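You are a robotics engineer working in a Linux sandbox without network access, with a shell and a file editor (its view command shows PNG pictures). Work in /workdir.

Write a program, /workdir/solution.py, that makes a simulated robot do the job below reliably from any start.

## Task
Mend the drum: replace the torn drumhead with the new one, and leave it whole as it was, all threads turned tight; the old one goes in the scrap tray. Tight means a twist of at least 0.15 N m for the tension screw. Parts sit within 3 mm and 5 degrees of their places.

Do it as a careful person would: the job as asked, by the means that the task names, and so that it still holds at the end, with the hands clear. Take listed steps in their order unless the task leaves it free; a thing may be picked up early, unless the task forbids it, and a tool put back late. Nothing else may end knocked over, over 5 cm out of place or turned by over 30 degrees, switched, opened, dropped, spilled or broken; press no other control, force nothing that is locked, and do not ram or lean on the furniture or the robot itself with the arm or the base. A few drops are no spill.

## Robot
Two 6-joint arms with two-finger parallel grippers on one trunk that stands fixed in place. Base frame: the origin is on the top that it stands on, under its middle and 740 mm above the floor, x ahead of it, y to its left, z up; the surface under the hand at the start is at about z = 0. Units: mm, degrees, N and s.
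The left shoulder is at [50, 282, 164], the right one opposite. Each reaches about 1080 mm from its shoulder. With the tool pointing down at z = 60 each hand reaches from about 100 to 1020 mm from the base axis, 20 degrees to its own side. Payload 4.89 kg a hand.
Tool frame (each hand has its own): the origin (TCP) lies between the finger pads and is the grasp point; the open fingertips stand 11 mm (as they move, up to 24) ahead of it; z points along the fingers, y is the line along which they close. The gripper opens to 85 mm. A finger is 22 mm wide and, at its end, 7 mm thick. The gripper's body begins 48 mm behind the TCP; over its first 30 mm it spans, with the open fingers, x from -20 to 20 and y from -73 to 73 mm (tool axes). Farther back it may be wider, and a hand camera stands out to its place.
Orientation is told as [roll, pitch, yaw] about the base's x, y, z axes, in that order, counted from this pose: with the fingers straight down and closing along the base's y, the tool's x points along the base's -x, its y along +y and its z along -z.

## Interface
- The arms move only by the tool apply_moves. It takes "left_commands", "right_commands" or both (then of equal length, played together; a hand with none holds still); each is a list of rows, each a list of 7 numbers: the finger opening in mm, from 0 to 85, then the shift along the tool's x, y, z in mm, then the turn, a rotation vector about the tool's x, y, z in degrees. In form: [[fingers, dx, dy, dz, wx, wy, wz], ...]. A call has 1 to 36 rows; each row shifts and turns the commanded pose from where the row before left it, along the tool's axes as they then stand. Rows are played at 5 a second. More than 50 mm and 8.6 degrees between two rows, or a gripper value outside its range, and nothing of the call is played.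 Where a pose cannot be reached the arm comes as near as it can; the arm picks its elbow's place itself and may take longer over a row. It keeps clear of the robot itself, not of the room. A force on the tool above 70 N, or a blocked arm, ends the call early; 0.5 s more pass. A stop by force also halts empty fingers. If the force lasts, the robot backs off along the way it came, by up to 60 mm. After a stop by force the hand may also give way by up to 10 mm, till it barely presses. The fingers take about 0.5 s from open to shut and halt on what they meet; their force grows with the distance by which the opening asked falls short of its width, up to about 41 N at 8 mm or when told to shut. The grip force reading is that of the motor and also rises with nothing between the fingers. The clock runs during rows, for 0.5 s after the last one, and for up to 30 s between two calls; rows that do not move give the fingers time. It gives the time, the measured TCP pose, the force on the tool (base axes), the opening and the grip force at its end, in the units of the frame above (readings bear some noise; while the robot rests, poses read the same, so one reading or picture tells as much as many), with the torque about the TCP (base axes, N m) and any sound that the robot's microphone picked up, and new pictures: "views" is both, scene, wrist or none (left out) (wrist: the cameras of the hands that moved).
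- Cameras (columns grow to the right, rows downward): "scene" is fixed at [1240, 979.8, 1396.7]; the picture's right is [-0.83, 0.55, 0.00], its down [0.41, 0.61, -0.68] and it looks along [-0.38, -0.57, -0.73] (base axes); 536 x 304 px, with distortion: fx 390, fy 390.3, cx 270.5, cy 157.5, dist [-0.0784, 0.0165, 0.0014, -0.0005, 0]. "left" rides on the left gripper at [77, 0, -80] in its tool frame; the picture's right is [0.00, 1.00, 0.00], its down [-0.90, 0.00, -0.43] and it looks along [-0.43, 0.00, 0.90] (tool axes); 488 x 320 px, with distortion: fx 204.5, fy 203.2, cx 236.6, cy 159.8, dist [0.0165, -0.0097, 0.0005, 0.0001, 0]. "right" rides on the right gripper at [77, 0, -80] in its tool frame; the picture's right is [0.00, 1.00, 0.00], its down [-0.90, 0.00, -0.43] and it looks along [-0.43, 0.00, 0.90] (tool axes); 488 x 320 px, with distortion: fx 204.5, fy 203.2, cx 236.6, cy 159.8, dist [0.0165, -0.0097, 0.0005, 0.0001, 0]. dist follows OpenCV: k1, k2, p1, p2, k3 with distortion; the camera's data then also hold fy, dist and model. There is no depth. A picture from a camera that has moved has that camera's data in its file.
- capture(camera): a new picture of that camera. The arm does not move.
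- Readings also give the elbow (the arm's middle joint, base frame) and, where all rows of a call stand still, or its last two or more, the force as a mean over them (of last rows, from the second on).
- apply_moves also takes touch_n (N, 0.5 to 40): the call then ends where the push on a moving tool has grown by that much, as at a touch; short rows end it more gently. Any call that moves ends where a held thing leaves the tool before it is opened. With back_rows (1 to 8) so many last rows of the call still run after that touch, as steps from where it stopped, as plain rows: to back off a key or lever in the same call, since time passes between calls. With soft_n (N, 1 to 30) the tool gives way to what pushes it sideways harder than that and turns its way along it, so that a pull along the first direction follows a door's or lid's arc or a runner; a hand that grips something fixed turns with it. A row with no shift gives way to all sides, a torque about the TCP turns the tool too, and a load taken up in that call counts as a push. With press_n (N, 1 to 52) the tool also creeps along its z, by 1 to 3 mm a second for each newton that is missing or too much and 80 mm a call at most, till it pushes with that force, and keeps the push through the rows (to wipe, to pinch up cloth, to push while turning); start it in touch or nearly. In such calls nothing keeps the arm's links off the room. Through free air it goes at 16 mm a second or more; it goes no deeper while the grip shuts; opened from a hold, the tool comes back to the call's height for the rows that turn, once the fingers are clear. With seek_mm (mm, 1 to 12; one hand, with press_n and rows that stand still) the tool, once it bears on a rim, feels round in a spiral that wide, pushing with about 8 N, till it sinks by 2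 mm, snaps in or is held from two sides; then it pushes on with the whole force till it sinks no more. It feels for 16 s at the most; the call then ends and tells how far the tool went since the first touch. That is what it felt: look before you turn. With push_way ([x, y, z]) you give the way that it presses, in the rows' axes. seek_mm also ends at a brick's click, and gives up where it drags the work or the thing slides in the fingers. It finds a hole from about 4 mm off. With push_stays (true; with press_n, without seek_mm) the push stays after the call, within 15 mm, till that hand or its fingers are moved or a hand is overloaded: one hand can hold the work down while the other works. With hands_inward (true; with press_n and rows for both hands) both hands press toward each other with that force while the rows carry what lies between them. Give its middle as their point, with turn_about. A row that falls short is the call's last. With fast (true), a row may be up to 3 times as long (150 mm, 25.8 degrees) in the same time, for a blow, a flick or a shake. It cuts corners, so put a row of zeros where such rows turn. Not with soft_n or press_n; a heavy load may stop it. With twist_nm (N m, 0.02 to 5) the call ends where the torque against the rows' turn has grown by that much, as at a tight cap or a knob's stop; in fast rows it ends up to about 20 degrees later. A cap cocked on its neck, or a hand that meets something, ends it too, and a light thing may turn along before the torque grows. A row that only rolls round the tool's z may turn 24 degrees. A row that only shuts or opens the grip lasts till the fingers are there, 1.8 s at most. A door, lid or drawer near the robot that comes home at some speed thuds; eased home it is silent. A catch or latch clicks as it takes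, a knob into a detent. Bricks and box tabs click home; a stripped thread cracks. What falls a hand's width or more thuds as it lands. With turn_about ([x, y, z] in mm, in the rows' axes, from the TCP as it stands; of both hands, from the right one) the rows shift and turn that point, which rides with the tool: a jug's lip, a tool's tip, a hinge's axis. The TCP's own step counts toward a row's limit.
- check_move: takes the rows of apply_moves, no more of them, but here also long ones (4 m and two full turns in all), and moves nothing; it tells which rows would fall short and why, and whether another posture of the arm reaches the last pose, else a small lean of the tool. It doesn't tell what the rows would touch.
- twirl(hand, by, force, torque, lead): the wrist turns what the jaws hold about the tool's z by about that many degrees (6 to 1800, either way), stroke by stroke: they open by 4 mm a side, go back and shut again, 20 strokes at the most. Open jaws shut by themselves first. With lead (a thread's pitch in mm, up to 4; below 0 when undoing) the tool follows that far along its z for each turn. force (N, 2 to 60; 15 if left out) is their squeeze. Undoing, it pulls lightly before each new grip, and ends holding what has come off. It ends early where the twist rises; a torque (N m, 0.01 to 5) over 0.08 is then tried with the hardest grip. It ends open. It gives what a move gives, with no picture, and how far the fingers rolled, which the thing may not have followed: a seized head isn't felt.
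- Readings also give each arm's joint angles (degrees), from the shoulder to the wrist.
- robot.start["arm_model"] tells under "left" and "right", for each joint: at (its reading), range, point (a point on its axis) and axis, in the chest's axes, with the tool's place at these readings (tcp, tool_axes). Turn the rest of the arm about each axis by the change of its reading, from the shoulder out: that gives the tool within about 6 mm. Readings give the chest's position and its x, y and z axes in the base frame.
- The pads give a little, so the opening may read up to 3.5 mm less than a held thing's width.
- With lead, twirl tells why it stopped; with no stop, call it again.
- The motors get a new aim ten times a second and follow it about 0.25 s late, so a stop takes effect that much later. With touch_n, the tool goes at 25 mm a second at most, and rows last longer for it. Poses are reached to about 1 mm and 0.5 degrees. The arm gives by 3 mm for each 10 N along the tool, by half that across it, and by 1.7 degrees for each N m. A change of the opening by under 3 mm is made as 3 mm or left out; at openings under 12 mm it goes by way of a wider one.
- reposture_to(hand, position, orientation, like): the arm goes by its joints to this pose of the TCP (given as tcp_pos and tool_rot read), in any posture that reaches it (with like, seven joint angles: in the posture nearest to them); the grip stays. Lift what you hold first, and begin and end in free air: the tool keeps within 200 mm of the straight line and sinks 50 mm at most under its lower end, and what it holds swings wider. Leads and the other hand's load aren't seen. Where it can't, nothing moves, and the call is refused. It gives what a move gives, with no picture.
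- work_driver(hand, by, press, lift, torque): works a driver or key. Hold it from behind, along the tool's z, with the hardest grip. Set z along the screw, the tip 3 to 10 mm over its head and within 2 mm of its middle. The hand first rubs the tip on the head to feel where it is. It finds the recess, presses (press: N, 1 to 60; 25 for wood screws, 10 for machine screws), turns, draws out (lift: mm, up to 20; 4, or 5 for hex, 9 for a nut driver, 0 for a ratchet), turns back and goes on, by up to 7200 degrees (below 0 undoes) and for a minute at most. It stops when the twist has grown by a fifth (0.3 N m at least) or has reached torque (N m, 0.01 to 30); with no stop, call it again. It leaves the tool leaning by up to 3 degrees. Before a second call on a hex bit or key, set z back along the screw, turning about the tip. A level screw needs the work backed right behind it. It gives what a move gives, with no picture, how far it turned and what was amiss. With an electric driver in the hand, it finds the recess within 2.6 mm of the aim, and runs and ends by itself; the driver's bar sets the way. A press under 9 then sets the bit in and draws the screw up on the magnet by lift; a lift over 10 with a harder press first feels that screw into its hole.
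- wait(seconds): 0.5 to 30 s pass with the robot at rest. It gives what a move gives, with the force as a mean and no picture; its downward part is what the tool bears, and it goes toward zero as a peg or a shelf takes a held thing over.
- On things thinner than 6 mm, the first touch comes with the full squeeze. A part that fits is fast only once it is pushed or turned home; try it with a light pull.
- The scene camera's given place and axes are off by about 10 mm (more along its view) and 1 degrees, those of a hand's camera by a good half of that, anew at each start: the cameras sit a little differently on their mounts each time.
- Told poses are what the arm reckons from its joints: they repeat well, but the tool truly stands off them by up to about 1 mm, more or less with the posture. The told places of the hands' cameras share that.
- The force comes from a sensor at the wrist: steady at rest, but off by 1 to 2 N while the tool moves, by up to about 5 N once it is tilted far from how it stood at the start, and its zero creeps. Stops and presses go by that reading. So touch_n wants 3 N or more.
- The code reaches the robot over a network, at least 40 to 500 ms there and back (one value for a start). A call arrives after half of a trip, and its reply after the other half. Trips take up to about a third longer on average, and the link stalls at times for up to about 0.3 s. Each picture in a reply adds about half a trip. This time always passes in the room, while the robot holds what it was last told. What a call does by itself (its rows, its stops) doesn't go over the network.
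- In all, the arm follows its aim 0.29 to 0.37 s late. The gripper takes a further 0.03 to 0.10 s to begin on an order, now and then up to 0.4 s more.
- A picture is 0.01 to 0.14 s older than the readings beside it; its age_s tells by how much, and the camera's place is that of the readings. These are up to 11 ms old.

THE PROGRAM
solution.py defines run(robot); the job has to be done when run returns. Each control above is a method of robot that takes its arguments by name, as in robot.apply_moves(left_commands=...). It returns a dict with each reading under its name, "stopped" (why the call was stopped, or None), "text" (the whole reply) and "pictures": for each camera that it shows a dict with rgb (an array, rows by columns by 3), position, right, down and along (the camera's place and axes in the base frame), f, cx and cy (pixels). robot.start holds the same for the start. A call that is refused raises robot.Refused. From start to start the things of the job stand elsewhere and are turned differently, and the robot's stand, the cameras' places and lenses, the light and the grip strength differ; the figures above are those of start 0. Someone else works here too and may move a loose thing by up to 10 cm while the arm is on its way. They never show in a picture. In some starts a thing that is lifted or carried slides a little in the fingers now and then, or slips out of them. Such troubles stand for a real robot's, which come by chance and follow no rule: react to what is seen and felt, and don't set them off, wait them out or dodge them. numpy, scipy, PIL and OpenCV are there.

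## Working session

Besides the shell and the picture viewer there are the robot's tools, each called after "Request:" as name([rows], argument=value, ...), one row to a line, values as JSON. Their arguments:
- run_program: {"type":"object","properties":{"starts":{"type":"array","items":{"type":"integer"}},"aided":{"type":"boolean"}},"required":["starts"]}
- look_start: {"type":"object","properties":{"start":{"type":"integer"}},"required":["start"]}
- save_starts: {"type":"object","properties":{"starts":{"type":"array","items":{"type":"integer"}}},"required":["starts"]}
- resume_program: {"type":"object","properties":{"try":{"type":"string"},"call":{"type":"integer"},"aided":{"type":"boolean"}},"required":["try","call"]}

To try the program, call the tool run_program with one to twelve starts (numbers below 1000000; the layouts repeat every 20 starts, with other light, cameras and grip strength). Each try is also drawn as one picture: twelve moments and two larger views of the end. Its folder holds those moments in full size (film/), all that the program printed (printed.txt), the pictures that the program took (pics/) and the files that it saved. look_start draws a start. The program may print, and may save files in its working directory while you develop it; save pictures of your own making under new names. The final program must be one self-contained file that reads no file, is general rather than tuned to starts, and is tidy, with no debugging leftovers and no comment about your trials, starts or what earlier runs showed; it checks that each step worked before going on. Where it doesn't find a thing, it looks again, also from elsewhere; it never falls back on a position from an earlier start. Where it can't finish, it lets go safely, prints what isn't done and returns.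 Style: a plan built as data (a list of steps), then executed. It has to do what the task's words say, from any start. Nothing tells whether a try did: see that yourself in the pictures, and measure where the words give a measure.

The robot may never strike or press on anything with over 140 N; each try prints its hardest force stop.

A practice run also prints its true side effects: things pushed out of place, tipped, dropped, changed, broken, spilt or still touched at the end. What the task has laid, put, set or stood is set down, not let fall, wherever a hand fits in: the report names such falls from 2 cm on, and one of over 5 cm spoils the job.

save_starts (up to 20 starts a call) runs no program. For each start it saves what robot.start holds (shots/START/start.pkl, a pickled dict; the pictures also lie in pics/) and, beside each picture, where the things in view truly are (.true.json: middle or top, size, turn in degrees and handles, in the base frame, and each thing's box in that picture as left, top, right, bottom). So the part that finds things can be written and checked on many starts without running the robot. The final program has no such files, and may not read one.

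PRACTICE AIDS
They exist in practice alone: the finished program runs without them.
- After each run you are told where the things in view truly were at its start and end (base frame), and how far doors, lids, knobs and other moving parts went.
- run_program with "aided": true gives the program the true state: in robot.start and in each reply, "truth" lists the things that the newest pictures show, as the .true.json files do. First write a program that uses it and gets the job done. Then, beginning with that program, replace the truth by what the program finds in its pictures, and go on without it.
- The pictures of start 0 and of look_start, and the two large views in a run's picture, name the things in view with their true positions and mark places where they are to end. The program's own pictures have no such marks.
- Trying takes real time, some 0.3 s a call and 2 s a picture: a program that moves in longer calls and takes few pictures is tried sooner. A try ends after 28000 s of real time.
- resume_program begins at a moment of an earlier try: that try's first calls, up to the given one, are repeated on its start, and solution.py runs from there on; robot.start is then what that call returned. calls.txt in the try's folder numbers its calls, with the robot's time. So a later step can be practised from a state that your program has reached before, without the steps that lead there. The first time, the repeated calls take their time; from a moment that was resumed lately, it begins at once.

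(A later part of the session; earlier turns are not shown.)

```bash
cd /workdir; cat src/f_job.py | head -420
```

```text
# ---------------------------------------------------------------- the job

SCREW_GRIP, SCREW_OPENING, SCREW_HANG = 141.5, 38.0, 9.0
HOOP_GRIP, HOOP_OPENING = 35.5, 25.0
STROKE, PITCH = 320.0, 1.0
TIGHT = 0.27
GENTLY = 1.5
STRAIGHT_TIP = np.array([0.0, 0.0, SCREW_HANG + SCREW_LENGTH])


class Job(Bench):
    """The steps of the job and how far it has come."""

    def __init__(self, robot):
        super().__init__(robot)
        self.screws = {k: "drum" for k in range(4)}
        self.hole_of = {}
        self.hoop, self.old_head, self.new_head = "drum", "drum", "stand"
        self.holder, self.hold = None, None
        self.drum_stood, self.hoop_offset = None, np.zeros(3)

    # ------------------------------------------------------------ seeing the things as they are now

    def shape(self, name):
        if name == "drum":
            if self.hoop == "drum":
                shape = HOOP_RINGS.put([0, 0, 0], HOOP_ON_DRUM)
                for k, lug in enumerate(LUGS):
                    shape += SCREW.put(lug, SCREW_TOP) if self.screws[k] == "drum" else EAR.put(lug, HOOP_ON_DRUM)
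            elif "drum" in (self.old_head, self.new_head):
                shape = HEAD.put([0, 0, 0], RIM_ON_DRUM) + LUG_TOPS
            else:
                shape = SHELL + LUG_TOPS
            return (shape + DOT.put([0, 0, 0], RIM_ON_DRUM) if self.new_head == "drum" else shape).repeating(90)
        if name == "stand":
            taken = [self.hole_of[k] for k, where in self.screws.items() if where == "stand"]
            parts = [SCREW.put(hole, PARKED_TOP) if j in taken else TUBE.put(hole, TUBE_TOP) for j, hole in enumerate(HOLES)]
            return sum(parts, PLATE)
        return {"new head": (HEAD + DOT).put([0, 0, 0], RIM_ON_STAND), "tray": TRAY, "hoop": HOOP}[name]

    def measure(self, arm, name, yaw=None):
        self.stow(self.other(arm))
        return self.find(arm, name, self.shape(name), yaw)

    def survey(self):
        """Find everything from above, and learn how the hands' cameras sit on their mounts."""
        names = ("drum", "new head", "stand", "tray")
        views = {arm: [] for arm in self.arms}
        fits = {name: (0.0, 0.0, None) for name in names}
        for count, (x, y) in enumerate(((370, 240), (540, 220), (480, 340), (640, 160))):
            self.together({arm: pose([x, -arm.side * y, 420], 0) for arm in self.arms}, grips=dict.fromkeys(self.arms, 85))
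            for arm in self.arms:
                view = self.view(arm)
                views[arm].append(view)
                for name in names:
                    fit = search(view, self.shape(name), np.array([x, -arm.side * y, 0.0]), 260)
                    fits[name] = max(fits[name], fit, key=merit)
            if count and all(merit(fits[name]) > AGREES[name] for name in names):
                break
        else:
            raise Trouble("not found: " + ", ".join(name for name in names if merit(fits[name]) <= AGREES[name]))
        self.places.update({name: fit[2] for name, fit in fits.items()})
        self.places["leaflet"] = np.mean([find_leaflet(views[arm][:1]) for arm in self.arms], axis=0)
        for arm in (self.right, self.left):
            self.tune_camera(arm, views[arm])
        self.places["leaflet"] = find_leaflet([views[arm][0] for arm in self.arms])
        for name in names:
            fit = max((search(view, self.shape(name), self.places[name], 60) for arm in self.arms for view in views[arm]), key=merit)
            self.places[name] = fit[2]

    def tune_camera(self, arm, views):
        self.stow(self.other(arm))
        top = at(self.places["drum"], SCREW_TOP)
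        for turn, height in ((-135, 290), (-45, 230), (45, 290), (135, 230)):
            views.append(self.look(arm, top, height, arm.mid_yaw(top) + turn))
        marks, starts = [], {}
        for name, parts in MARKS.items():
            for v, view in enumerate(views):
                fit = search(view, self.shape(name), self.places[name], 25)
                if merit(fit) > AGREES[name] - 0.1:
                    starts.update({(v, len(marks) + m): spot(fit[2], part[2]) for m, part in enumerate(parts)})
            marks += [part[:2] for part in parts]
        mount = self.mounts[arm]
        if calibrate(views, marks, starts) > 0.3 or np.abs(mount / [30, 30, 30, 3, 3, 3]).max() > 1:
            mount[:] = 0
            raise Trouble(f"the pictures of the {arm.name} camera do not agree")

    # ------------------------------------------------------------ moving the drum

    def upright_room(self, arm, point, z):
        p = pose(at(point, z), arm.mid_yaw(point))
        return min(self.room(arm, p), self.room(arm, self.aloft(arm, p)))

    def room_at_screws(self, drum):
        return min(max(self.upright_room(arm, spot(drum, lug), SCREW_GRIP) for arm in self.arms) for lug in LUGS)

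    def draw_drum_near(self):
        """Where a screw is out of easy reach, slide the drum to the nearest free place from which it is not."""
        drum = self.places["drum"]
        if self.room_at_screws(drum) > 12:
            return
        needed = {name: min(gap - 1, 135) for name, gap in gaps_on_table(drum, self.places).items() if name != "drum"}
        for distance, angle in itertools.product(np.arange(20, 200, 10), np.arange(0, 360, 15)):
            goal = drum + distance * heading(angle)
            gaps = gaps_on_table(goal, self.places)
            if all(gaps[name] > gap for name, gap in needed.items()) and self.room_at_screws(goal) > 22:
                self.drum_stood = drum if self.drum_stood is None else self.drum_stood
                return self.slide_drum(goal)
        raise Trouble("there is no place from which all screws can be reached")

    def slide_drum_back(self):
        if self.drum_stood is not None:
            self.slide_drum(self.drum_stood)

    def slide_drum(self, goal):
        arm, hold, _ = self.choose_hoop_hold((self.places["drum"], HOOP_ON_DRUM), (goal, HOOP_ON_DRUM))
        self.measure(arm, "drum")
        self.grip_hoop(arm, self.places["drum"], HOOP_ON_DRUM, hold)
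        end = self.hoop_pose(arm, goal, HOOP_ON_DRUM, hold)
        arm.go(np.r_[end[:5], arm.aim[5] + wrap(end[5] - arm.aim[5])], step=8)
        arm.fingers(HOOP_OPENING)
        self.places["drum"] = goal
        self.measure(arm, "drum")
        if apart(self.places["drum"], goal) > 8:
            raise Trouble("the drum did not follow the hand")

    # ------------------------------------------------------------ the screws

    def choose_hand_and_hole(self, k):
        """The hand and the stand's hole for a screw, such that the screws still in the drum are served too."""
        waiting = [k] + [n for n, where in self.screws.items() if where == "drum" and n != k]
        free = [j for j in range(4) if j not in [self.hole_of[n] for n, where in self.screws.items() if where == "stand"]]
        at_lug = {(arm, n): self.upright_room(arm, spot(self.places["drum"], LUGS[n]), SCREW_GRIP) for arm in self.arms for n in waiting}
        at_hole = {(arm, j): self.upright_room(arm, spot(self.places["stand"], HOLES[j]), PARKED_TOP) for arm in self.arms for j in free}

        def room(arm, n, j):
            return min(at_lug[arm, n], at_hole[arm, j], 30.0 if arm is self.left else 29.0)

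        order = max(itertools.permutations(free, len(waiting)),
                    key=lambda holes: sorted(max(room(arm, n, j) for arm in self.arms) for n, j in zip(waiting, holes)))
        return max(self.arms, key=lambda arm: room(arm, k, order[0])), order[0]

    def hole_pose(self, arm, point, z):
        """The hand over a hole of the stand: fingers closing along the row, the camera away from the drum."""
        across = self.places["stand"][2] + 90
        towards_drum = bearing(self.places["drum"] - self.places["stand"])
        choices = [arm.fit(pose(at(point, z), towards_drum + wrap(across - towards_drum, 180) + turn)) for turn in (0, 180)]
        return max(choices, key=lambda p: min(self.room(arm, p), 5.0))

    def grip_screw(self, arm):
        arm.fingers(0)
        if not 21.5 < arm.opening < 27:
            raise Trouble("the screw is not between the fingers")

    def check_screw_held(self, arm, k):
        if not 21.5 < arm.opening < 27:
            self.screws[k] = "lost"
            raise Trouble("the screw has left the fingers")

    def over_screw(self, arm, k, way):
        """Bring the open fingers round a screw on the drum, ready to undo it (way 1) or do it up (way -1)."""
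        view = self.measure(arm, "drum")
        point = spot(self.places["drum"], LUGS[k])
        head = refine([view], SCREW, point, SCREW_TOP)[0]
        if match([view], SCREW, head, SCREW_TOP)[0] > 0.5 and apart(head, point) < 3:
            point = head
        start = pose(at(point, SCREW_GRIP), arm.mid_yaw(point) - way * STROKE / 2)
        self.approach(arm, start, SCREW_OPENING)
        return start

    def turn(self, arm, by, step=23.5, **options):
        """Turn the gripped screw, following its thread. False if it was stopped."""
        end = arm.aim + [0, 0, by / 360 * PITCH, 0, 0, by]
        return self.play({arm: between(arm.aim, end, 45.0, step)}, **options)

    def regrip(self, arm, start):
        """Let go of the screw and roll back for another stroke. Gives the force on the free hand."""
        arm.fingers(SCREW_OPENING)
        arm.go(np.r_[start[:5], arm.aim[5]])
        arm.roll(start[5])
        arm.settle(start, 1.2)
        unloaded = arm.force
        self.grip_screw(arm)
        return unloaded

    def holds_fast(self, arm, unloaded):
        """Pull at the gripped screw until it follows or resists. If the thread holds it, go back down."""
        aim, height = arm.aim, arm.pose[2]
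        for pull in np.arange(3.0, 9.0, 1.2):
            self.play({arm: [raised(aim, aim[2] + pull)] * 4})
            if (unloaded - arm.force)[2] > 2.2:
                arm.go(aim)
                return True
            if arm.pose[2] > height + 2.5:
                break
        return False

    def touch_down(self, arm, tip, point, z):
        """Bring the held screw's tip over a point and lower it towards z. Gives how far short it stops."""
        now = arm.aim[:3] + axes(arm.aim) @ tip
        above = tip_pose(tip, at(point, now[2]), arm.aim[5])
        arm.settle(above, 0.5)
        arm.go(tip_pose(tip, at(point, z - 3), above[5]), step=GENTLY, touch_n=3.5)
        return arm.pose[2] - tip[2] - z

    def feel_in(self, arm, tip, hole, z, slack):
        """Lower the held screw through a hole until its tip is about at z, trying round about the hole."""
        for offset in ROUND_ABOUT:
            if self.touch_down(arm, tip, hole + offset, z) < slack:
                return
            arm.shift([0, 0, 4])
        raise Trouble("the screw does not find its hole")

    def take_out_screw(self, k):
        if self.screws[k] == "drum":
            self.holder, self.hole_of[k] = self.choose_hand_and_hole(k)
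            self.unscrew(self.holder, k)
        self.park_screw(self.holder, k)

    def unscrew(self, arm, k):
        start = self.over_screw(arm, k, 1)
        unloaded = arm.force
        self.grip_screw(arm)
        for stroke in range(16):
            self.turn(arm, STROKE)
            if stroke >= 6 and not self.holds_fast(arm, unloaded):
                self.screws[k] = "hand"
                if not arm.go(arm.aim + [0, 0, 45, 0, 0, 0], touch_n=GUARD):
                    raise Trouble("the screw catches in the hoop")
                return self.check_screw_held(arm, k)
            unloaded = self.regrip(arm, start)
        raise Trouble("the screw does not come out")

    def park_screw(self, arm, k):
        j = self.hole_of[k]
        self.measure(arm, "stand", self.hole_pose(arm, spot(self.places["stand"], HOLES[j]), PARKED_TOP)[5])
        self.check_screw_held(arm, k)
        hole = spot(self.places["stand"], HOLES[j])
        self.approach(arm, self.hole_pose(arm, hole, TUBE_TOP + STRAIGHT_TIP[2] + 14))
        self.feel_in(arm, STRAIGHT_TIP, hole, PARKED_TOP - SCREW_LENGTH, 18)
        self.check_screw_held(arm, k)
        arm.fingers(SCREW_OPENING)
        self.screws[k] = "stand"

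    def put_in_screw(self, k):
        if self.screws[k] == "stand":
            lug, hole = spot(self.places["drum"], LUGS[k]), spot(self.places["stand"], HOLES[self.hole_of[k]])
            self.holder = max(self.arms, key=lambda arm: min(self.upright_room(arm, lug, SCREW_GRIP), self.upright_room(arm, hole, PARKED_TOP), 30.0))
            self.fetch_screw(self.holder, k)
        self.start_screw(self.holder, k)

    def fetch_screw(self, arm, k):
        hole = HOLES[self.hole_of[k]]
        self.measure(arm, "stand", self.hole_pose(arm, spot(self.places["stand"], hole), PARKED_TOP)[5])
        self.approach(arm, self.hole_pose(arm, spot(self.places["stand"], hole), PARKED_TOP + SCREW_HANG), SCREW_OPENING)
        self.grip_screw(arm)
        self.screws[k] = "hand"
        arm.shift([0, 0, 45], step=10)

    def find_tip(self, arm):
        """Where the held screw's tip is in the tool's axes, as seen against the drumhead."""
        over = arm.fit(pose(at(self.places["drum"], TRAVEL_HEIGHT) + 15 * heading(arm.aim[5]), arm.aim[5]))
        self.stow(self.other(arm))
        self.travel(arm, over)
        view, now = self.view(arm), arm.pose
        straight = now[:3] + axes(now) @ STRAIGHT_TIP
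        agreement, seen = pinpoint(view, TIP.put([0, 0, now[5]]), straight, straight[2])
        return (at(seen, straight[2]) - now[:3]) @ axes(now) if agreement > 0.55 else STRAIGHT_TIP

    def find_shell(self, arm):
        """The place of the shell under the hoop: by its screws, or else by how the hoop was laid on it."""
        view = self.measure(arm, "drum")
        shell = self.places["drum"] + self.hoop_offset
        lugs = [lug for k, lug in enumerate(LUGS) if self.screws[k] == "drum"]
        return refine([view], several(SCREW, lugs, SCREW_TOP).repeating(90), shell)[0] if len(lugs) > 1 else shell

    def start_screw(self, arm, k):
        """Bring the held screw through its ear into its lug and run it most of the way down."""
        tip = self.find_tip(arm)
        lug = spot(self.find_shell(arm), LUGS[k])
        ear, yaw = spot(self.places["drum"], LUGS[k]), arm.mid_yaw(lug) + STROKE / 2
        self.check_screw_held(arm, k)
        self.approach(arm, tip_pose(tip, at(ear, EAR_TOP + 14), yaw))
        unloaded = arm.rest()
        self.feel_in(arm, tip, ear, LUG_TOP + 14, 4)
        for offset in ROUND_ABOUT:
            self.check_screw_held(arm, k)
            self.touch_down(arm, tip, lug + offset, LOOSE_TOP - SCREW_LENGTH)
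            arm.go(tip_pose(tip, arm.aim[:3] + axes(arm.aim) @ tip, yaw - 60), press_n=4)
            arm.trust_readings(1.0)
            if self.holds_fast(arm, unloaded):
                break
            arm.go(tip_pose(tip, arm.aim[:3] + axes(arm.aim) @ tip + 2 * UP, yaw))
        else:
            raise Trouble("the screw does not find its thread")
        self.screws[k] = "drum"
        start = pose(at(arm.pose[:3] + axes(arm.pose) @ tip, SCREW_GRIP), yaw)
        for stroke in range(6):
            unloaded = self.regrip(arm, start)
            if not self.turn(arm, -STROKE, twist_nm=0.1):
                break
            if stroke == 0 and not self.holds_fast(arm, unloaded):
                self.screws[k] = "hand"
                raise Trouble("the screw has not taken the thread")
        arm.fingers(SCREW_OPENING)

    def tighten_screw(self, k):
        point = spot(self.places["drum"], LUGS[k])
        arm = max(self.arms, key=lambda arm: min(self.upright_room(arm, point, SCREW_GRIP), 30.0))
        start = self.over_screw(arm, k, -1)
        self.grip_screw(arm)
        for _ in range(8):
            if not self.turn(arm, -STROKE, 12.0, twist_nm=0.08):
                break
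            self.regrip(arm, start)
        arm.fingers(SCREW_OPENING)
        arm.roll(start[5])
        arm.rest()
        unloaded = arm.twist
        self.grip_screw(arm)
        for _ in range(40):
            self.turn(arm, -2.5 if arm.twist - unloaded > 0.06 else -4.0)
            if arm.twist - unloaded > TIGHT:
                return arm.fingers(SCREW_OPENING)
        raise Trouble("the screw does not get tight")

    # ------------------------------------------------------------ the hoop

    def hoop_pose(self, arm, place, z, hold):
        """The pose in which the fingers straddle the hoop's wall midway between two ears."""
        out = place[2] + hold[0]
        return arm.fit(pose(at(place, z + HOOP_GRIP) + HOOP_WALL * heading(out), out + hold[1]))

    def hoop_room(self, arm, hold, *stations):
        """The room that a hand has for carrying the hoop from one station (place, height) to another."""
        poses = [self.hoop_pose(arm, place, z, hold) for place, z in stations]
        room = min(self.room(arm, q, hoop_load(hold)) for p in poses for q in np.linspace(p, self.aloft(arm, p), 5))
        return room if room < 0 or self.way(arm, *poses, hoop_load(hold)) else 0.0

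    def choose_hoop_hold(self, *stations):
        """The hand and the hold (where on the hoop, the tool's yaw from there) with most room, and that room."""
        holds = itertools.product(self.arms, itertools.product((45, 135, 225, 315), (90, -90)))
        choices = [(arm, hold, min(self.hoop_room(arm, hold, *stations), 25.0)) for arm, hold in holds]
        return max(choices, key=lambda choice: choice[2])

    def grip_hoop(self, arm, place, z, hold):
        self.approach(arm, self.hoop_pose(arm, place, z, hold), HOOP_OPENING)
        arm.fingers(0)
        if not 1.5 < arm.opening < 8:
            raise Trouble("the hoop is not between the fingers")

    def lift_hoop(self, arm, place, z, hold):
        self.grip_hoop(arm, place, z, hold)
        arm.load = hoop_load(hold)
        self.holder, self.hold, self.hoop = arm, hold, "hand"
        arm.shift([0, 0, 30], step=5)

    def check_hoop_held(self, arm):
        if not 1.5 < arm.opening < 8:
            self.hoop, arm.load = "lost", None
            raise Trouble("the hoop has left the fingers")

    def lower_hoop(self, arm, z):
        """Lower the held hoop until it rests. Gives how much higher than z that is."""
        self.check_hoop_held(arm)
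        arm.go(raised(arm.aim, z + HOOP_GRIP - 4), step=GENTLY, touch_n=5)
        return arm.pose[2] - z - HOOP_GRIP

    def release_hoop(self, arm, where):
        arm.fingers(HOOP_OPENING)
        self.hoop, arm.load = where, None

    def free_patch(self):
        """A patch of the table for the hoop that looks bare, with a hand and a hold that reach it."""
        drum = self.places["drum"]
        points = [np.array([x, y, 0.0]) for x in np.arange(200, 640, 15) for y in np.arange(-600, 600, 15)]
        gaps = [min(*gaps_on_table(point, self.places).values(), 130) for point in points]
        cramped = [0.2 * max(290 - apart(point, arm.base) for arm in self.arms) for point in points]
        tried, seen = [], []
        for index in np.argsort([max(c, 0) + 0.01 * apart(p, drum) - gap for p, gap, c in zip(points, gaps, cramped)]):
            point = points[index]
            if gaps[index] < 100 or len(seen) > 2 or any(apart(point, other) < 25 for other in tried):
                continue
            tried.append(point)
            for turn in (0, -45, 45, -90, 90):
                place = at(point, drum[2] + turn)
                arm, hold, room = self.choose_hoop_hold((drum, HOOP_ON_DRUM), (place, 0.0))
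                if room > 6:
                    self.stow(self.other(arm))
                    seen.append((clutter(self.look(arm, point, 260), point, 100), place, arm, hold))
                    break
            if seen and seen[-1][0] < 0.004:
                break
        if not seen:
            raise Trouble("there is no free place for the hoop")
        return min(seen, key=lambda option: option[0])[1:]

    def lay_hoop_aside(self):
        if self.hoop == "drum":
            self.places["hoop"], arm, hold = self.free_patch()
            self.measure(arm, "drum")
            self.lift_hoop(arm, self.places["drum"], HOOP_ON_DRUM, hold)
        arm = self.holder
        if self.hoop == "hand":
            self.approach(arm, self.hoop_pose(arm, self.places["hoop"], 15.0, self.hold))
            if self.lower_hoop(arm, 0.0) > 5:
                raise Trouble("the hoop does not rest on the table")
            self.release_hoop(arm, "table")
        self.measure(arm, "hoop")

    def check_hold(self, arm):
        """See from the ear under the camera how the hoop has turned in the fingers."""
        view, now = self.view(arm), arm.pose
        out = now[5] - self.hold[1]
        place = at(now[:3] - HOOP_WALL * heading(out), out - self.hold[0])
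        ear = min((spot(place, lug) for lug in LUGS), key=lambda point: apart(point, view.camera()[0]))
        agreement, seen = pinpoint(view, EAR, ear, now[2] - HOOP_GRIP - 1)
        if agreement < 0.4 or abs(apart(seen, place) - apart(ear, place)) > 4:
```

```bash
cd /workdir; sed -n 420,640p src/f_job.py
```

```text
        if agreement < 0.4 or abs(apart(seen, place) - apart(ear, place)) > 4:
            raise Trouble("the hoop hangs askew in the fingers")
        self.hold = self.hold[0] - wrap(bearing(seen - place) - bearing(ear - place)), self.hold[1]

    def put_hoop_back(self):
        if self.hoop != "table":
            self.lay_hoop_aside()
        arm, hold, _ = self.choose_hoop_hold((self.places["hoop"], 0.0), (self.places["drum"], HOOP_ON_DRUM))
        view = self.measure(arm, "drum")
        head = self.places["drum"]
        shell = refine([view], (LUG_TOPS + wall(85, RIM_ON_DRUM, HOOP_ON_DRUM + 9)).repeating(90), head)[0]
        self.measure(arm, "hoop")
        self.lift_hoop(arm, self.places["hoop"], 0.0, hold)
        goal = at(shell + 0.3 * (head - shell), shell[2])
        self.travel(arm, self.hoop_pose(arm, goal, HOOP_ON_DRUM, self.hold))
        self.check_hoop_held(arm)
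        self.check_hold(arm)
        above = self.hoop_pose(arm, goal, HOOP_ON_DRUM + 24, self.hold)
        self.approach(arm, above)
        for offset in ROUND_ABOUT[:7]:
            arm.go(above + np.r_[offset, 0, 0, 0])
            if self.lower_hoop(arm, HOOP_ON_DRUM) < 6:
                break
            arm.go(raised(arm.aim, above[2]))
        else:
            raise Trouble("the hoop does not go down over the head")
        self.release_hoop(arm, "drum")
        self.measure(arm, "drum")
        self.hoop_offset = shell - self.places["drum"]
        if max(apart(spot(self.places["drum"], lug), spot(shell, lug)) for lug in LUGS) > 3:
            raise Trouble("the hoop's ears are not over the lugs")

    # ------------------------------------------------------------ the drumheads

    def forces(self):
        self.play({arm: [arm.aim] * 3 for arm in self.arms})
        return np.array([arm.force for arm in self.arms])

    def squeeze(self, unloaded, line):
        left, right = (self.forces() - unloaded) @ heading(line)
        return (left - right) / 2

    def carry(self, start, end, turn=0.0, step=25.0, **options):
        """Move both hands as one, so that the point between them goes from start to end."""
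        count = int(np.ceil(max((np.linalg.norm(end - start) + np.radians(abs(turn)) * 110) / step, abs(turn) / 5, 1)))
        paths = {arm: [] for arm in self.arms}
        for share, arm in itertools.product(np.linspace(0, 1, count + 1)[1:], self.arms):
            rot = turned([0, 0, share * turn])
            point = start + share * (end - start) + rot @ (arm.aim[:3] - start)
            paths[arm].append(pose_from(point, rot @ axes(arm.aim), arm.aim[5] + share * turn))
        return self.play(paths, **options)

    def spread(self, line, by):
        self.together({arm: arm.aim + np.r_[-arm.side * by * heading(line), 0, 0, 0] for arm in self.arms}, step=2.0)

    def lift_head(self, point, line, slants):
        """Take a drumhead's rim between the two hands and lift it."""
        poses = {arm: arm.fit(clasp_pose(arm, point, point[2], line, slants[arm], 8.0)) for arm in self.arms}
        self.stow(self.left)
        for arm in (self.right, self.left):
            self.travel(arm, poses[arm], CLASP_OPENING)
        if not self.together(poses, touch_n=GUARD):
            raise Trouble("a hand met something beside the drumhead")
        for arm in self.arms:
            arm.settle(poses[arm])
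        unloaded = self.forces()
        self.spread(line, -9.5)
        for _ in range(8):
            if self.squeeze(unloaded, line) > 7:
                break
            self.spread(line, -1.0)
        else:
            raise Trouble("the drumhead is not between the hands")
        self.carry(point, at(point, CARRY_HEIGHT), step=8)
        if self.squeeze(unloaded, line) < 3:
            raise Trouble("the drumhead has left the hands")

    def release_head(self, line):
        self.spread(line, 8.0)
        self.together({arm: self.aloft(arm, arm.aim) for arm in self.arms}, step=20)
        for arm in self.arms:
            arm.trust_readings(1.0)

    def scrap_old_head(self):
        if self.old_head == "drum":
            self.measure(self.left, "tray")
            self.measure(self.right, "drum")
            source, target = at(self.places["drum"], RIM_ON_DRUM), at(self.places["tray"], RIM_IN_TRAY + 2)
            slants = list(itertools.product((0, 10, -10), (0, 10, -10), (0, -180)))
            first, last, slants = plan_clasp(self.arms, self.places, source, target, [slants] * 2, self.places["tray"][2] + 45)
            self.lift_head(source, first, slants)
            self.old_head = "hands"
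            self.carry(at(source, CARRY_HEIGHT), at(target, CARRY_HEIGHT), last - first)
            self.carry(at(target, CARRY_HEIGHT), target, touch_n=GUARD)
            self.release_head(last)
            self.old_head = "tray"
        self.stow(self.right)
        self.places["old head"] = at(self.places["tray"], 0)
        self.find(self.left, "old head", HEAD.put([0, 0, 0], RIM_IN_TRAY))
        if apart(self.places["old head"], self.places["tray"]) > 20:
            raise Trouble("the old head does not lie in the tray")

    def seat_new_head(self):
        if self.new_head == "stand":
            self.measure(self.right, "drum")
            self.measure(self.right, "new head")
            source, target = at(self.places["new head"], RIM_ON_STAND), at(self.places["drum"], RIM_ON_DRUM)
            slants = list(itertools.product((0, 10, -10, 20, -20), (0, 10, -10), (-180,)))
            first, last, slants = plan_clasp(self.arms, self.places, source, target, [slants] * 2)
            self.lift_head(source, first, slants)
            self.new_head = "hands"
            above = at(target, RIM_ON_DRUM + 24)
            self.carry(at(source, CARRY_HEIGHT), at(target, CARRY_HEIGHT), last - first)
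            self.carry(at(target, CARRY_HEIGHT), above)
            for _ in range(3):
                view = self.view(self.right)
                fit = search(view, DOT, at(target, 0), 10, above[2])
                if fit[0] < 0.6 or apart(fit[2], target) < 0.7:
                    break
                self.carry(at(fit[2], above[2]), above)
            self.forces()
            self.carry(above, at(target, RIM_ON_DRUM + 10), step=3)
            self.forces()
            self.carry(at(target, RIM_ON_DRUM + 10), at(target, RIM_ON_DRUM - 1), step=3)
            self.forces()
            self.release_head(last)
            self.new_head = "drum"
        shell = self.places["drum"]
        self.stow(self.left)
        self.measure(self.right, "drum")
        if apart(self.places["drum"], shell) > 3:
            raise Trouble("the new head is not centred on the shell")

    # ------------------------------------------------------------ ending

    def clear_hands(self):
        for arm in self.arms:
            self.stow(arm)

    def recover(self):
        """After a setback, bring the hands up; those that carry nothing open first."""
        for arm in self.arms:
            carries = arm is self.holder and "hand" in (self.hoop, *self.screws.values())
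            if arm.grip < 20 and not carries:
                arm.fingers(SCREW_OPENING if arm.opening > 15 else HOOP_OPENING)
            arm.trust_readings(1.0)
            arm.go(self.aloft(arm, arm.aim), step=20)


def hoop_load(hold):
    """Points round the held hoop, in the tool's axes."""
    middle = np.array([0.0, np.sign(hold[1]) * HOOP_WALL, HOOP_GRIP - 10])
    return middle + 90 * heading(np.arange(0, 360, 20))


def clutter(view, point, radius):
    """The share of a round patch of the table in which a picture shows edges."""
    offsets = np.arange(-radius - 12, radius + 13, 3.0)
    flat, covered = view.from_above(point[0] + offsets, point[1] + offsets, 0)
    inside = covered & (np.hypot(*np.meshgrid(offsets, offsets)) < radius)
    grey = np.log(flat.mean(2) + 8)
    detail = np.abs(ndimage.gaussian_filter(grey, 1) - ndimage.gaussian_filter(grey, 3))
    return (detail[inside] > 0.07).mean() if inside.mean() > 0.3 else 1.0


CROSSWISE = (0, 2, 1, 3)
PLAN = [
    ("find the things", Job.survey),
    ("bring the drum within reach", Job.draw_drum_near),
    *((f"take out screw {k + 1}", Job.take_out_screw, k) for k in CROSSWISE),
    ("lay the hoop aside", Job.lay_hoop_aside),
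    ("put the torn head in the scrap tray", Job.scrap_old_head),
    ("seat the new head", Job.seat_new_head),
    ("put the hoop back", Job.put_hoop_back),
    *((f"put in screw {k + 1}", Job.put_in_screw, k) for k in CROSSWISE),
    *((f"tighten screw {k + 1}", Job.tighten_screw, k) for k in CROSSWISE),
    ("slide the drum back", Job.slide_drum_back),
    ("clear the hands", Job.clear_hands),
]
ATTEMPTS = 3


def attempt(job, name, action, *arguments):
    """Do one step, trying again after a setback. False if it could not be done."""
    for _ in range(ATTEMPTS):
        try:
            action(job, *arguments)
            return True
        except (Trouble, job.robot.Refused) as trouble:
            print(f"{name}: {trouble}")
            job.recover()
    return False


def run(robot):
    job = Job(robot)
    for index, step in enumerate(PLAN):
        if not attempt(job, *step):
            print("Not done:", "; ".join(name for name, *_ in PLAN[index:]))
            return
    print("The drum is mended.")
```

```bash
cd /workdir; cat src/c_vision.py src/d_shapes.py
```

```text
# ---------------------------------------------------------------- seeing

FINGER_ROW = 178


class Shape:
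    """The edges of a thing as points with their directions, and the upright round walls that hide some."""

    def __init__(self, points=(), tangents=(), walls=(), period=0.0):
        self.points = np.reshape(points, (-1, 3)).astype(float)
        self.tangents = np.reshape(tangents, (-1, 3)).astype(float)
        self.walls = np.reshape(walls, (-1, 5)).astype(float)
        self.period = period

    def __add__(self, other):
        return Shape(np.vstack([self.points, other.points]), np.vstack([self.tangents, other.tangents]),
                     np.vstack([self.walls, other.walls]), max(self.period, other.period))

    def put(self, place, lift=0.0):
        rot, shift = turned([0, 0, place[2]]), at(place, lift)
        walls = self.walls.copy()
        walls[:, :2] = walls[:, :2] @ rot[:2, :2].T + shift[:2]
        walls[:, 3:] += lift
        return Shape(self.points @ rot.T + shift, self.tangents @ rot.T, walls, self.period)

    def repeating(self, period):
        return Shape(self.points, self.tangents, self.walls, period)


def ring(radius, z, middle=(0.0, 0.0), count=None):
    angles = np.linspace(0, 360, count or int(np.clip(1.3 * radius, 16, 64)), endpoint=False)
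    return Shape(at(middle, z) + radius * heading(angles), heading(angles + 90))


def wall(radius, low, high, middle=(0.0, 0.0)):
    return Shape(walls=[middle[0], middle[1], radius, low, high])


def line(a, b, step=8.0):
    a, b = np.array(a, float), np.array(b, float)
    length = np.linalg.norm(b - a)
    share = np.linspace(2.5 / length, 1 - 2.5 / length, int(length / step) + 2)[:, None]
    return Shape(a + share * (b - a), np.tile((b - a) / length, (len(share), 1)))


def oblong(half_x, half_y, z):
    corners = [(half_x * i, half_y * j, z) for i, j in ((1, 1), (-1, 1), (-1, -1), (1, -1))]
    return sum((line(corners[k - 1], corners[k]) for k in range(4)), Shape())


class View:
    """One picture of a hand's camera. `mount` corrects the camera's told place and axes."""

    def __init__(self, picture, mount):
        self.picture, self.mount = picture, mount
        self.rgb = cv2.GaussianBlur(picture["rgb"].astype(np.float32), (0, 0), 0.7)
        self.slopes = [cv2.Sobel(self.rgb, cv2.CV_32F, *d, scale=1 / 8) for d in ((1, 0), (0, 1))]
        self.faint = 1.5 + 0.03 * float(np.median(self.rgb[:FINGER_ROW]))

    def camera(self, mount=None):
        mount = self.mount if mount is None else mount
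        told = np.array([self.picture[k] for k in ("right", "down", "along")], float)
        return np.array(self.picture["position"], float) + mount[:3] @ told, turned(mount[3:]) @ told

    def project(self, points, mount=None):
        """Pixels of points in the base frame; far outside the picture for what the lens does not take in."""
        position, rot = self.camera(mount)
        local = (points - position) @ rot.T
        x, y = np.moveaxis(local[..., :2] / np.maximum(local[..., 2:], 1e-3), -1, 0)
        r2 = np.minimum(x * x + y * y, 2.5)
        k1, k2, p1, p2, k3 = self.picture.get("dist", np.zeros(5))
        radial = 1 + r2 * (k1 + r2 * (k2 + r2 * k3))
        u = x * radial + 2 * p1 * x * y + p2 * (r2 + 2 * x * x)
        v = y * radial + 2 * p2 * x * y + p1 * (r2 + 2 * y * y)
        pixels = np.stack([self.picture["f"] * u + self.picture["cx"],
                           self.picture.get("fy", self.picture["f"]) * v + self.picture["cy"]], axis=-1)
        return np.where(r2[..., None] < 2.5, pixels, -1e3)

    def covers(self, pixels, margin=3):
        u, v = pixels[..., 0], pixels[..., 1]
        return (u > margin) & (u < self.rgb.shape[1] - 1 - margin) & (v > margin) & (v < FINGER_ROW)

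    def unhidden(self, shape):
        """Which points of a shape are not behind one of its walls."""
        ray = self.camera()[0] - shape.points
        free = np.ones(len(ray), bool)
        a = np.maximum((ray[:, :2] ** 2).sum(1), 1e-9)
        for x, y, radius, low, high in shape.walls:
            d = shape.points[:, :2] - [x, y]
            b = (d * ray[:, :2]).sum(1)
            square = b * b - a * ((d * d).sum(1) - radius**2)
            for sign in (-1, 1):
                z = shape.points[:, 2] + ray[:, 2] * (-b + sign * np.sqrt(np.maximum(square, 0))) / a
                free &= ~((square > 0) & (z > shape.points[:, 2] + 0.5) & (z > low) & (z < high))
        return free

    def sees(self, shape):
        return self.unhidden(shape) & self.covers(self.project(shape.points))

    def edges(self, shape, chosen):
        """How strongly the picture changes across and along the shape's edges, in units of a faint edge."""
        pixels = self.project(shape.points[chosen])
        along = self.project(shape.points[chosen] + shape.tangents[chosen]) - pixels
        along /= np.maximum(np.linalg.norm(along, axis=1, keepdims=True), 1e-6)
        gx, gy = (cv2.remap(s, pixels[None].astype(np.float32), None, cv2.INTER_CUBIC)[0] for s in self.slopes)
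        across = ((gx * along[:, 1:] - gy * along[:, :1]) ** 2).mean(1)
        lengthwise = ((gx * along[:, :1] + gy * along[:, 1:]) ** 2).mean(1)
        return across / self.faint**2, lengthwise / self.faint**2

    def colours(self, points):
        pixels = self.project(points)
        pixels = pixels[self.covers(pixels)]
        return self.rgb[np.round(pixels[:, 1]).astype(int), np.round(pixels[:, 0]).astype(int)]

    def from_above(self, xs, ys, z):
        """The picture as if it showed the plane at height z, and which part of that plane it covers."""
        pixels = self.project(np.stack(np.broadcast_arrays(xs[:, None], ys[None], float(z)), axis=-1))
        flat = cv2.remap(self.rgb, pixels.astype(np.float32), None, cv2.INTER_LINEAR, borderMode=cv2.BORDER_REPLICATE)
        return flat, self.covers(pixels)


def guesses(view, shape, near, reach, count=4):
    """The places within reach of a given one at which a shape's edges fit a picture best."""
    cell = 2.5 if reach < 200 else 3.5
    span = np.linalg.norm(shape.points[:, :2], axis=1).max()
    pad = int(span / cell) + 2
    xs, ys = (np.arange(a - reach - pad * cell, a + reach + pad * cell, cell) for a in near[:2])
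    fields = {}
    for z in set(shape.points[:, 2]):
        flat, covered = view.from_above(xs, ys, z)
        gx, gy = (cv2.Sobel(flat, cv2.CV_32F, *d, scale=1 / 8) for d in ((0, 1), (1, 0)))
        xx, yy, xy = (gx * gx).mean(2), (gy * gy).mean(2), (gx * gy).mean(2)
        weight = covered / (xx + yy + view.faint**2)
        fields[z] = ((yy - xx) * weight).astype(np.float32), (-2 * xy * weight).astype(np.float32), covered
    size = len(xs) - 2 * pad, len(ys) - 2 * pad
    best, best_yaw = np.zeros(size), np.zeros(size)
    for yaw in near[2] - shape.period / 2 + np.arange(0, max(shape.period, 1), np.degrees(1.6 * cell / span)):
        spun = shape.put([0, 0, yaw])
        doubled = 2 * np.arctan2(spun.tangents[:, 1], spun.tangents[:, 0])
        total, seen = np.zeros(size, np.float32), np.zeros(size, np.float32)
        for (i, j), z, angle in zip(np.round(spun.points[:, :2] / cell).astype(int) + pad, shape.points[:, 2], doubled):
            cosine, sine, covered = (f[i:i + size[0], j:j + size[1]] for f in fields[z])
            total += float(np.cos(angle)) * cosine + float(np.sin(angle)) * sine
            seen += covered
        score = total / np.maximum(seen, 0.7 * len(doubled))
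        best_yaw[score > best] = yaw
        best = np.maximum(best, score)
    peaks = np.argwhere((best == ndimage.maximum_filter(best, 9)) & (best > 0.1))
    peaks = sorted(peaks, key=lambda ij: -best[tuple(ij)])[:count]
    return [np.array([xs[i + pad], ys[j + pad], best_yaw[i, j]]) for i, j in peaks]


def match(views, shape, place, lift=0.0):
    """How well a shape at a place agrees with pictures (0 to 1), and the share of it that they cover."""
    placed = shape.put(place, lift)
    scores, covered = [], np.zeros(len(shape.points), bool)
    for view in views:
        chosen = view.sees(placed)
        covered |= view.covers(view.project(placed.points))
        if chosen.any():
            across, lengthwise = view.edges(placed, chosen)
            scores.append((across - lengthwise) / (across + lengthwise + 1))
    return (float(np.concatenate(scores).mean()) if scores else 0.0), float(covered.mean())


def refine(views, shape, place, lift=0.0, free_height=False):
    """Slide a shape onto the edges in the pictures. Gives its place and how much higher it lies."""
    state = np.array([*place, lift], float)
    free = [0, 1] + [2] * (shape.period > 0) + [3] * free_height
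    unit = np.array([1.0, 1.0, np.degrees(1 / np.linalg.norm(shape.points[:, :2], axis=1).max()), 2.0])[free]
    for reach in (2.0, 0.6):
        chosen = [(view, view.sees(shape.put(state, state[3]))) for view in views]
        chosen = [(view, mask) for view, mask in chosen if mask.any()]

        def misfit(change):
            trial = state.copy()
            trial[free] += change * unit
            placed = shape.put(trial, trial[3])
            return -sum(np.log1p(view.edges(placed, mask)[0]).sum() for view, mask in chosen)

        corners = reach * np.vstack([np.zeros(len(free)), np.eye(len(free))])
        options = dict(initial_simplex=corners, xatol=0.03, fatol=1.0, maxfev=300)
        state[free] += optimize.minimize(misfit, corners[0], method="Nelder-Mead", options=options).x * unit
    return state[:3], state[3]


def merit(fit):
    return fit[0] * min(fit[1] / 0.6, 1.0)


def search(view, shape, near, reach, lift=0.0):
    """The best fit of a shape in a picture within reach of a place: (agreement, share covered, place)."""
    found = [(0.0, 0.0, near)]
    for guess in guesses(view, shape.put([0, 0, 0], lift), near, reach):
        place = refine([view], shape, guess, lift)[0]
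        found.append((*match([view], shape, place, lift), place))
    return max(found, key=merit)


def pinpoint(view, shape, near, lift=0.0):
    """The best fit of a small shape within a few mm of a point: (agreement, place)."""
    places = [refine([view], shape, at(near, 0) + offset, lift)[0] for offset in ROUND_ABOUT]
    return max(((np.prod(match([view], shape, place, lift)), place) for place in places), key=lambda fit: fit[0])


def calibrate(views, marks, starts):
    """Find how a camera sits on its mount. Gives the typical miss in pixels.

    A mark is (shape, height); starts[v, m] is about where picture v shows mark m.
    """
    mount, heights = views[0].mount, np.array([z for _, z in marks], float)
    for loss in ("soft_l1", "soft_l1", "cauchy"):
        seen = []
        for (v, m), start in starts.items():
            shape, z = marks[m]
            if match([views[v]], shape, start, z)[1] == 1:
                place = refine([views[v]], shape, start, z)[0]
                if match([views[v]], shape, place, z)[0] > 0.5:
                    seen.append((v, m, place, views[v].project(at(place, z))))
        spots = np.array([np.median([s[2][:2] for s in seen if s[1] == m] or [(0, 0)], axis=0) for m in range(len(marks))])

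        def errors(x):
            points = np.c_[x[6:].reshape(-1, 2), heights]
            pixels = [view.project(points, x[:6]) for view in views]
            return np.concatenate([pixels[v][m] - pixel for v, m, _, pixel in seen] + [x[:3] / 30, x[3:6] / 3])

        solution = optimize.least_squares(errors, np.r_[mount, spots.ravel()], loss=loss, f_scale=0.3, max_nfev=40)
        mount[:], spots = solution.x[:6], solution.x[6:].reshape(-1, 2)
        starts = {(v, m): at(spots[m], 0) for v in range(len(views)) for m in {s[1] for s in seen}}
    return float(np.median(np.abs(solution.fun))) if len(seen) >= 14 else np.inf


# ---------------------------------------------------------------- what the things look like

LUGS = 96.0 * heading(90.0 * np.arange(4))
HOLES = np.array([[x, 0.0, 0.0] for x in (-70.0, -23.3, 23.3, 70.0)])
HOOP_WALL = 82.0
SCREW_LENGTH = 67.0
SCREW_TOP, LOOSE_TOP, PARKED_TOP = 127.0, 133.5, 75.0
TUBE_TOP, LUG_TOP, EAR_TOP = 45.0, 72.0, 97.0
RIM_ON_DRUM, RIM_ON_STAND, RIM_IN_TRAY, HOOP_ON_DRUM, SKIN = 83.0, 31.0, 5.0, 92.0, 19.0


def several(shape, spots, lift=0.0):
    return sum((shape.put(at(point, 0), lift) for point in spots), Shape())


SCREW = ring(12, 0, count=24) + wall(12, -14, 0)
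TUBE = ring(3.9, 0, count=12) + ring(10.25, 0, count=20)
EAR = ring(8.7, 5, count=20) + ring(4.6, 5, count=12)
LUG = ring(4.7, 0, count=16) + ring(7.6, 0, count=20)
LUG_TOPS = several(LUG, LUGS, LUG_TOP)
TIP_END = np.linspace(110, 250, 9)
TIP = (Shape(2.4 * heading(TIP_END), heading(TIP_END + 90))
       + line((0, 2.4, -2), (0, 2.4, 18), 3) + line((0, -2.4, -2), (0, -2.4, 18), 3))
DOT = ring(20.5, SKIN, count=48)
HEAD = ring(78.5, SKIN - 1) + ring(85, 6) + wall(78, 0, SKIN - 1) + wall(84.5, 0, 6)
SHELL = ring(76, 100) + ring(70, 100) + wall(75, 0, 100)
HOOP_RINGS = ring(84.3, 21) + ring(80, 21) + wall(84, 0, 21)
HOOP = (HOOP_RINGS + several(EAR, LUGS)).repeating(90)
PLATE = oblong(95.3, 25.3, 3).repeating(180)
TRAY = oblong(102.3, 102.3, 27).repeating(90)
LEAFLET_FOOT = line((96, -210, 2), (96, 210, 2))
LEAFLET = LEAFLET_FOOT + line((97, 210, 2), (1, 210, 170), 4) + line((97, -210, 2), (1, -210, 170), 4)
MARKS = {
    "drum": [(SCREW, SCREW_TOP, lug) for lug in LUGS],
    "stand": [(TUBE, TUBE_TOP, hole) for hole in HOLES],
    "new head": [(DOT.put([0, 0, 0], -SKIN), RIM_ON_STAND + SKIN, np.zeros(3))],
}


def find_leaflet(views):
    """The place of the leaflet that stands between the arms: first lines that may be its foot, then its sides."""
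    def agreement(place, shape=LEAFLET):
        return np.prod(match(views, shape, place))

    y = np.mean([view.picture["position"][1] for view in views]) / 2
    grid = np.array([[(x, y, yaw) for x in np.arange(130.0, 280.0, 2)] for yaw in np.arange(-8.0, 8.1)])
    scores = np.array([[agreement(place, LEAFLET_FOOT) for place in row] for row in grid])
    peaks = scores == ndimage.maximum_filter(scores, 3)
    places = []
    for foot in grid[peaks][np.argsort(-scores[peaks])[:5]]:
        place = max((foot + shift * heading(foot[2] + 90) for shift in np.arange(-400, 400, 2)), key=agreement)
        places.append(refine(views, LEAFLET.repeating(360), place)[0])
    return max(places, key=agreement)


def gaps_on_table(point, places):
    """How far a point of the table is from each thing's footprint, the arms' feet and the table's edges."""
    def box(place, half_x, half_y):
        local = np.abs(turned([0, 0, -place[2]]) @ at(point[:2] - place[:2], 0))[:2] - [half_x, half_y]
        return np.linalg.norm(np.maximum(local, 0)) + min(local.max(), 0)

    return {
        "drum": apart(point, places["drum"]) - 104,
        "new head": apart(point, places["new head"]) - 127,
        "stand": box(places["stand"], 95, 25),
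        "tray": box(places["tray"], 103, 103),
        "leaflet": box(places["leaflet"], 96, 210),
        "arms": apart([point[0], abs(point[1])], [60, 420]) - 100,
        "edges": min(720 - point[0], 590 - abs(point[1] - places["leaflet"][1])),
    }
```

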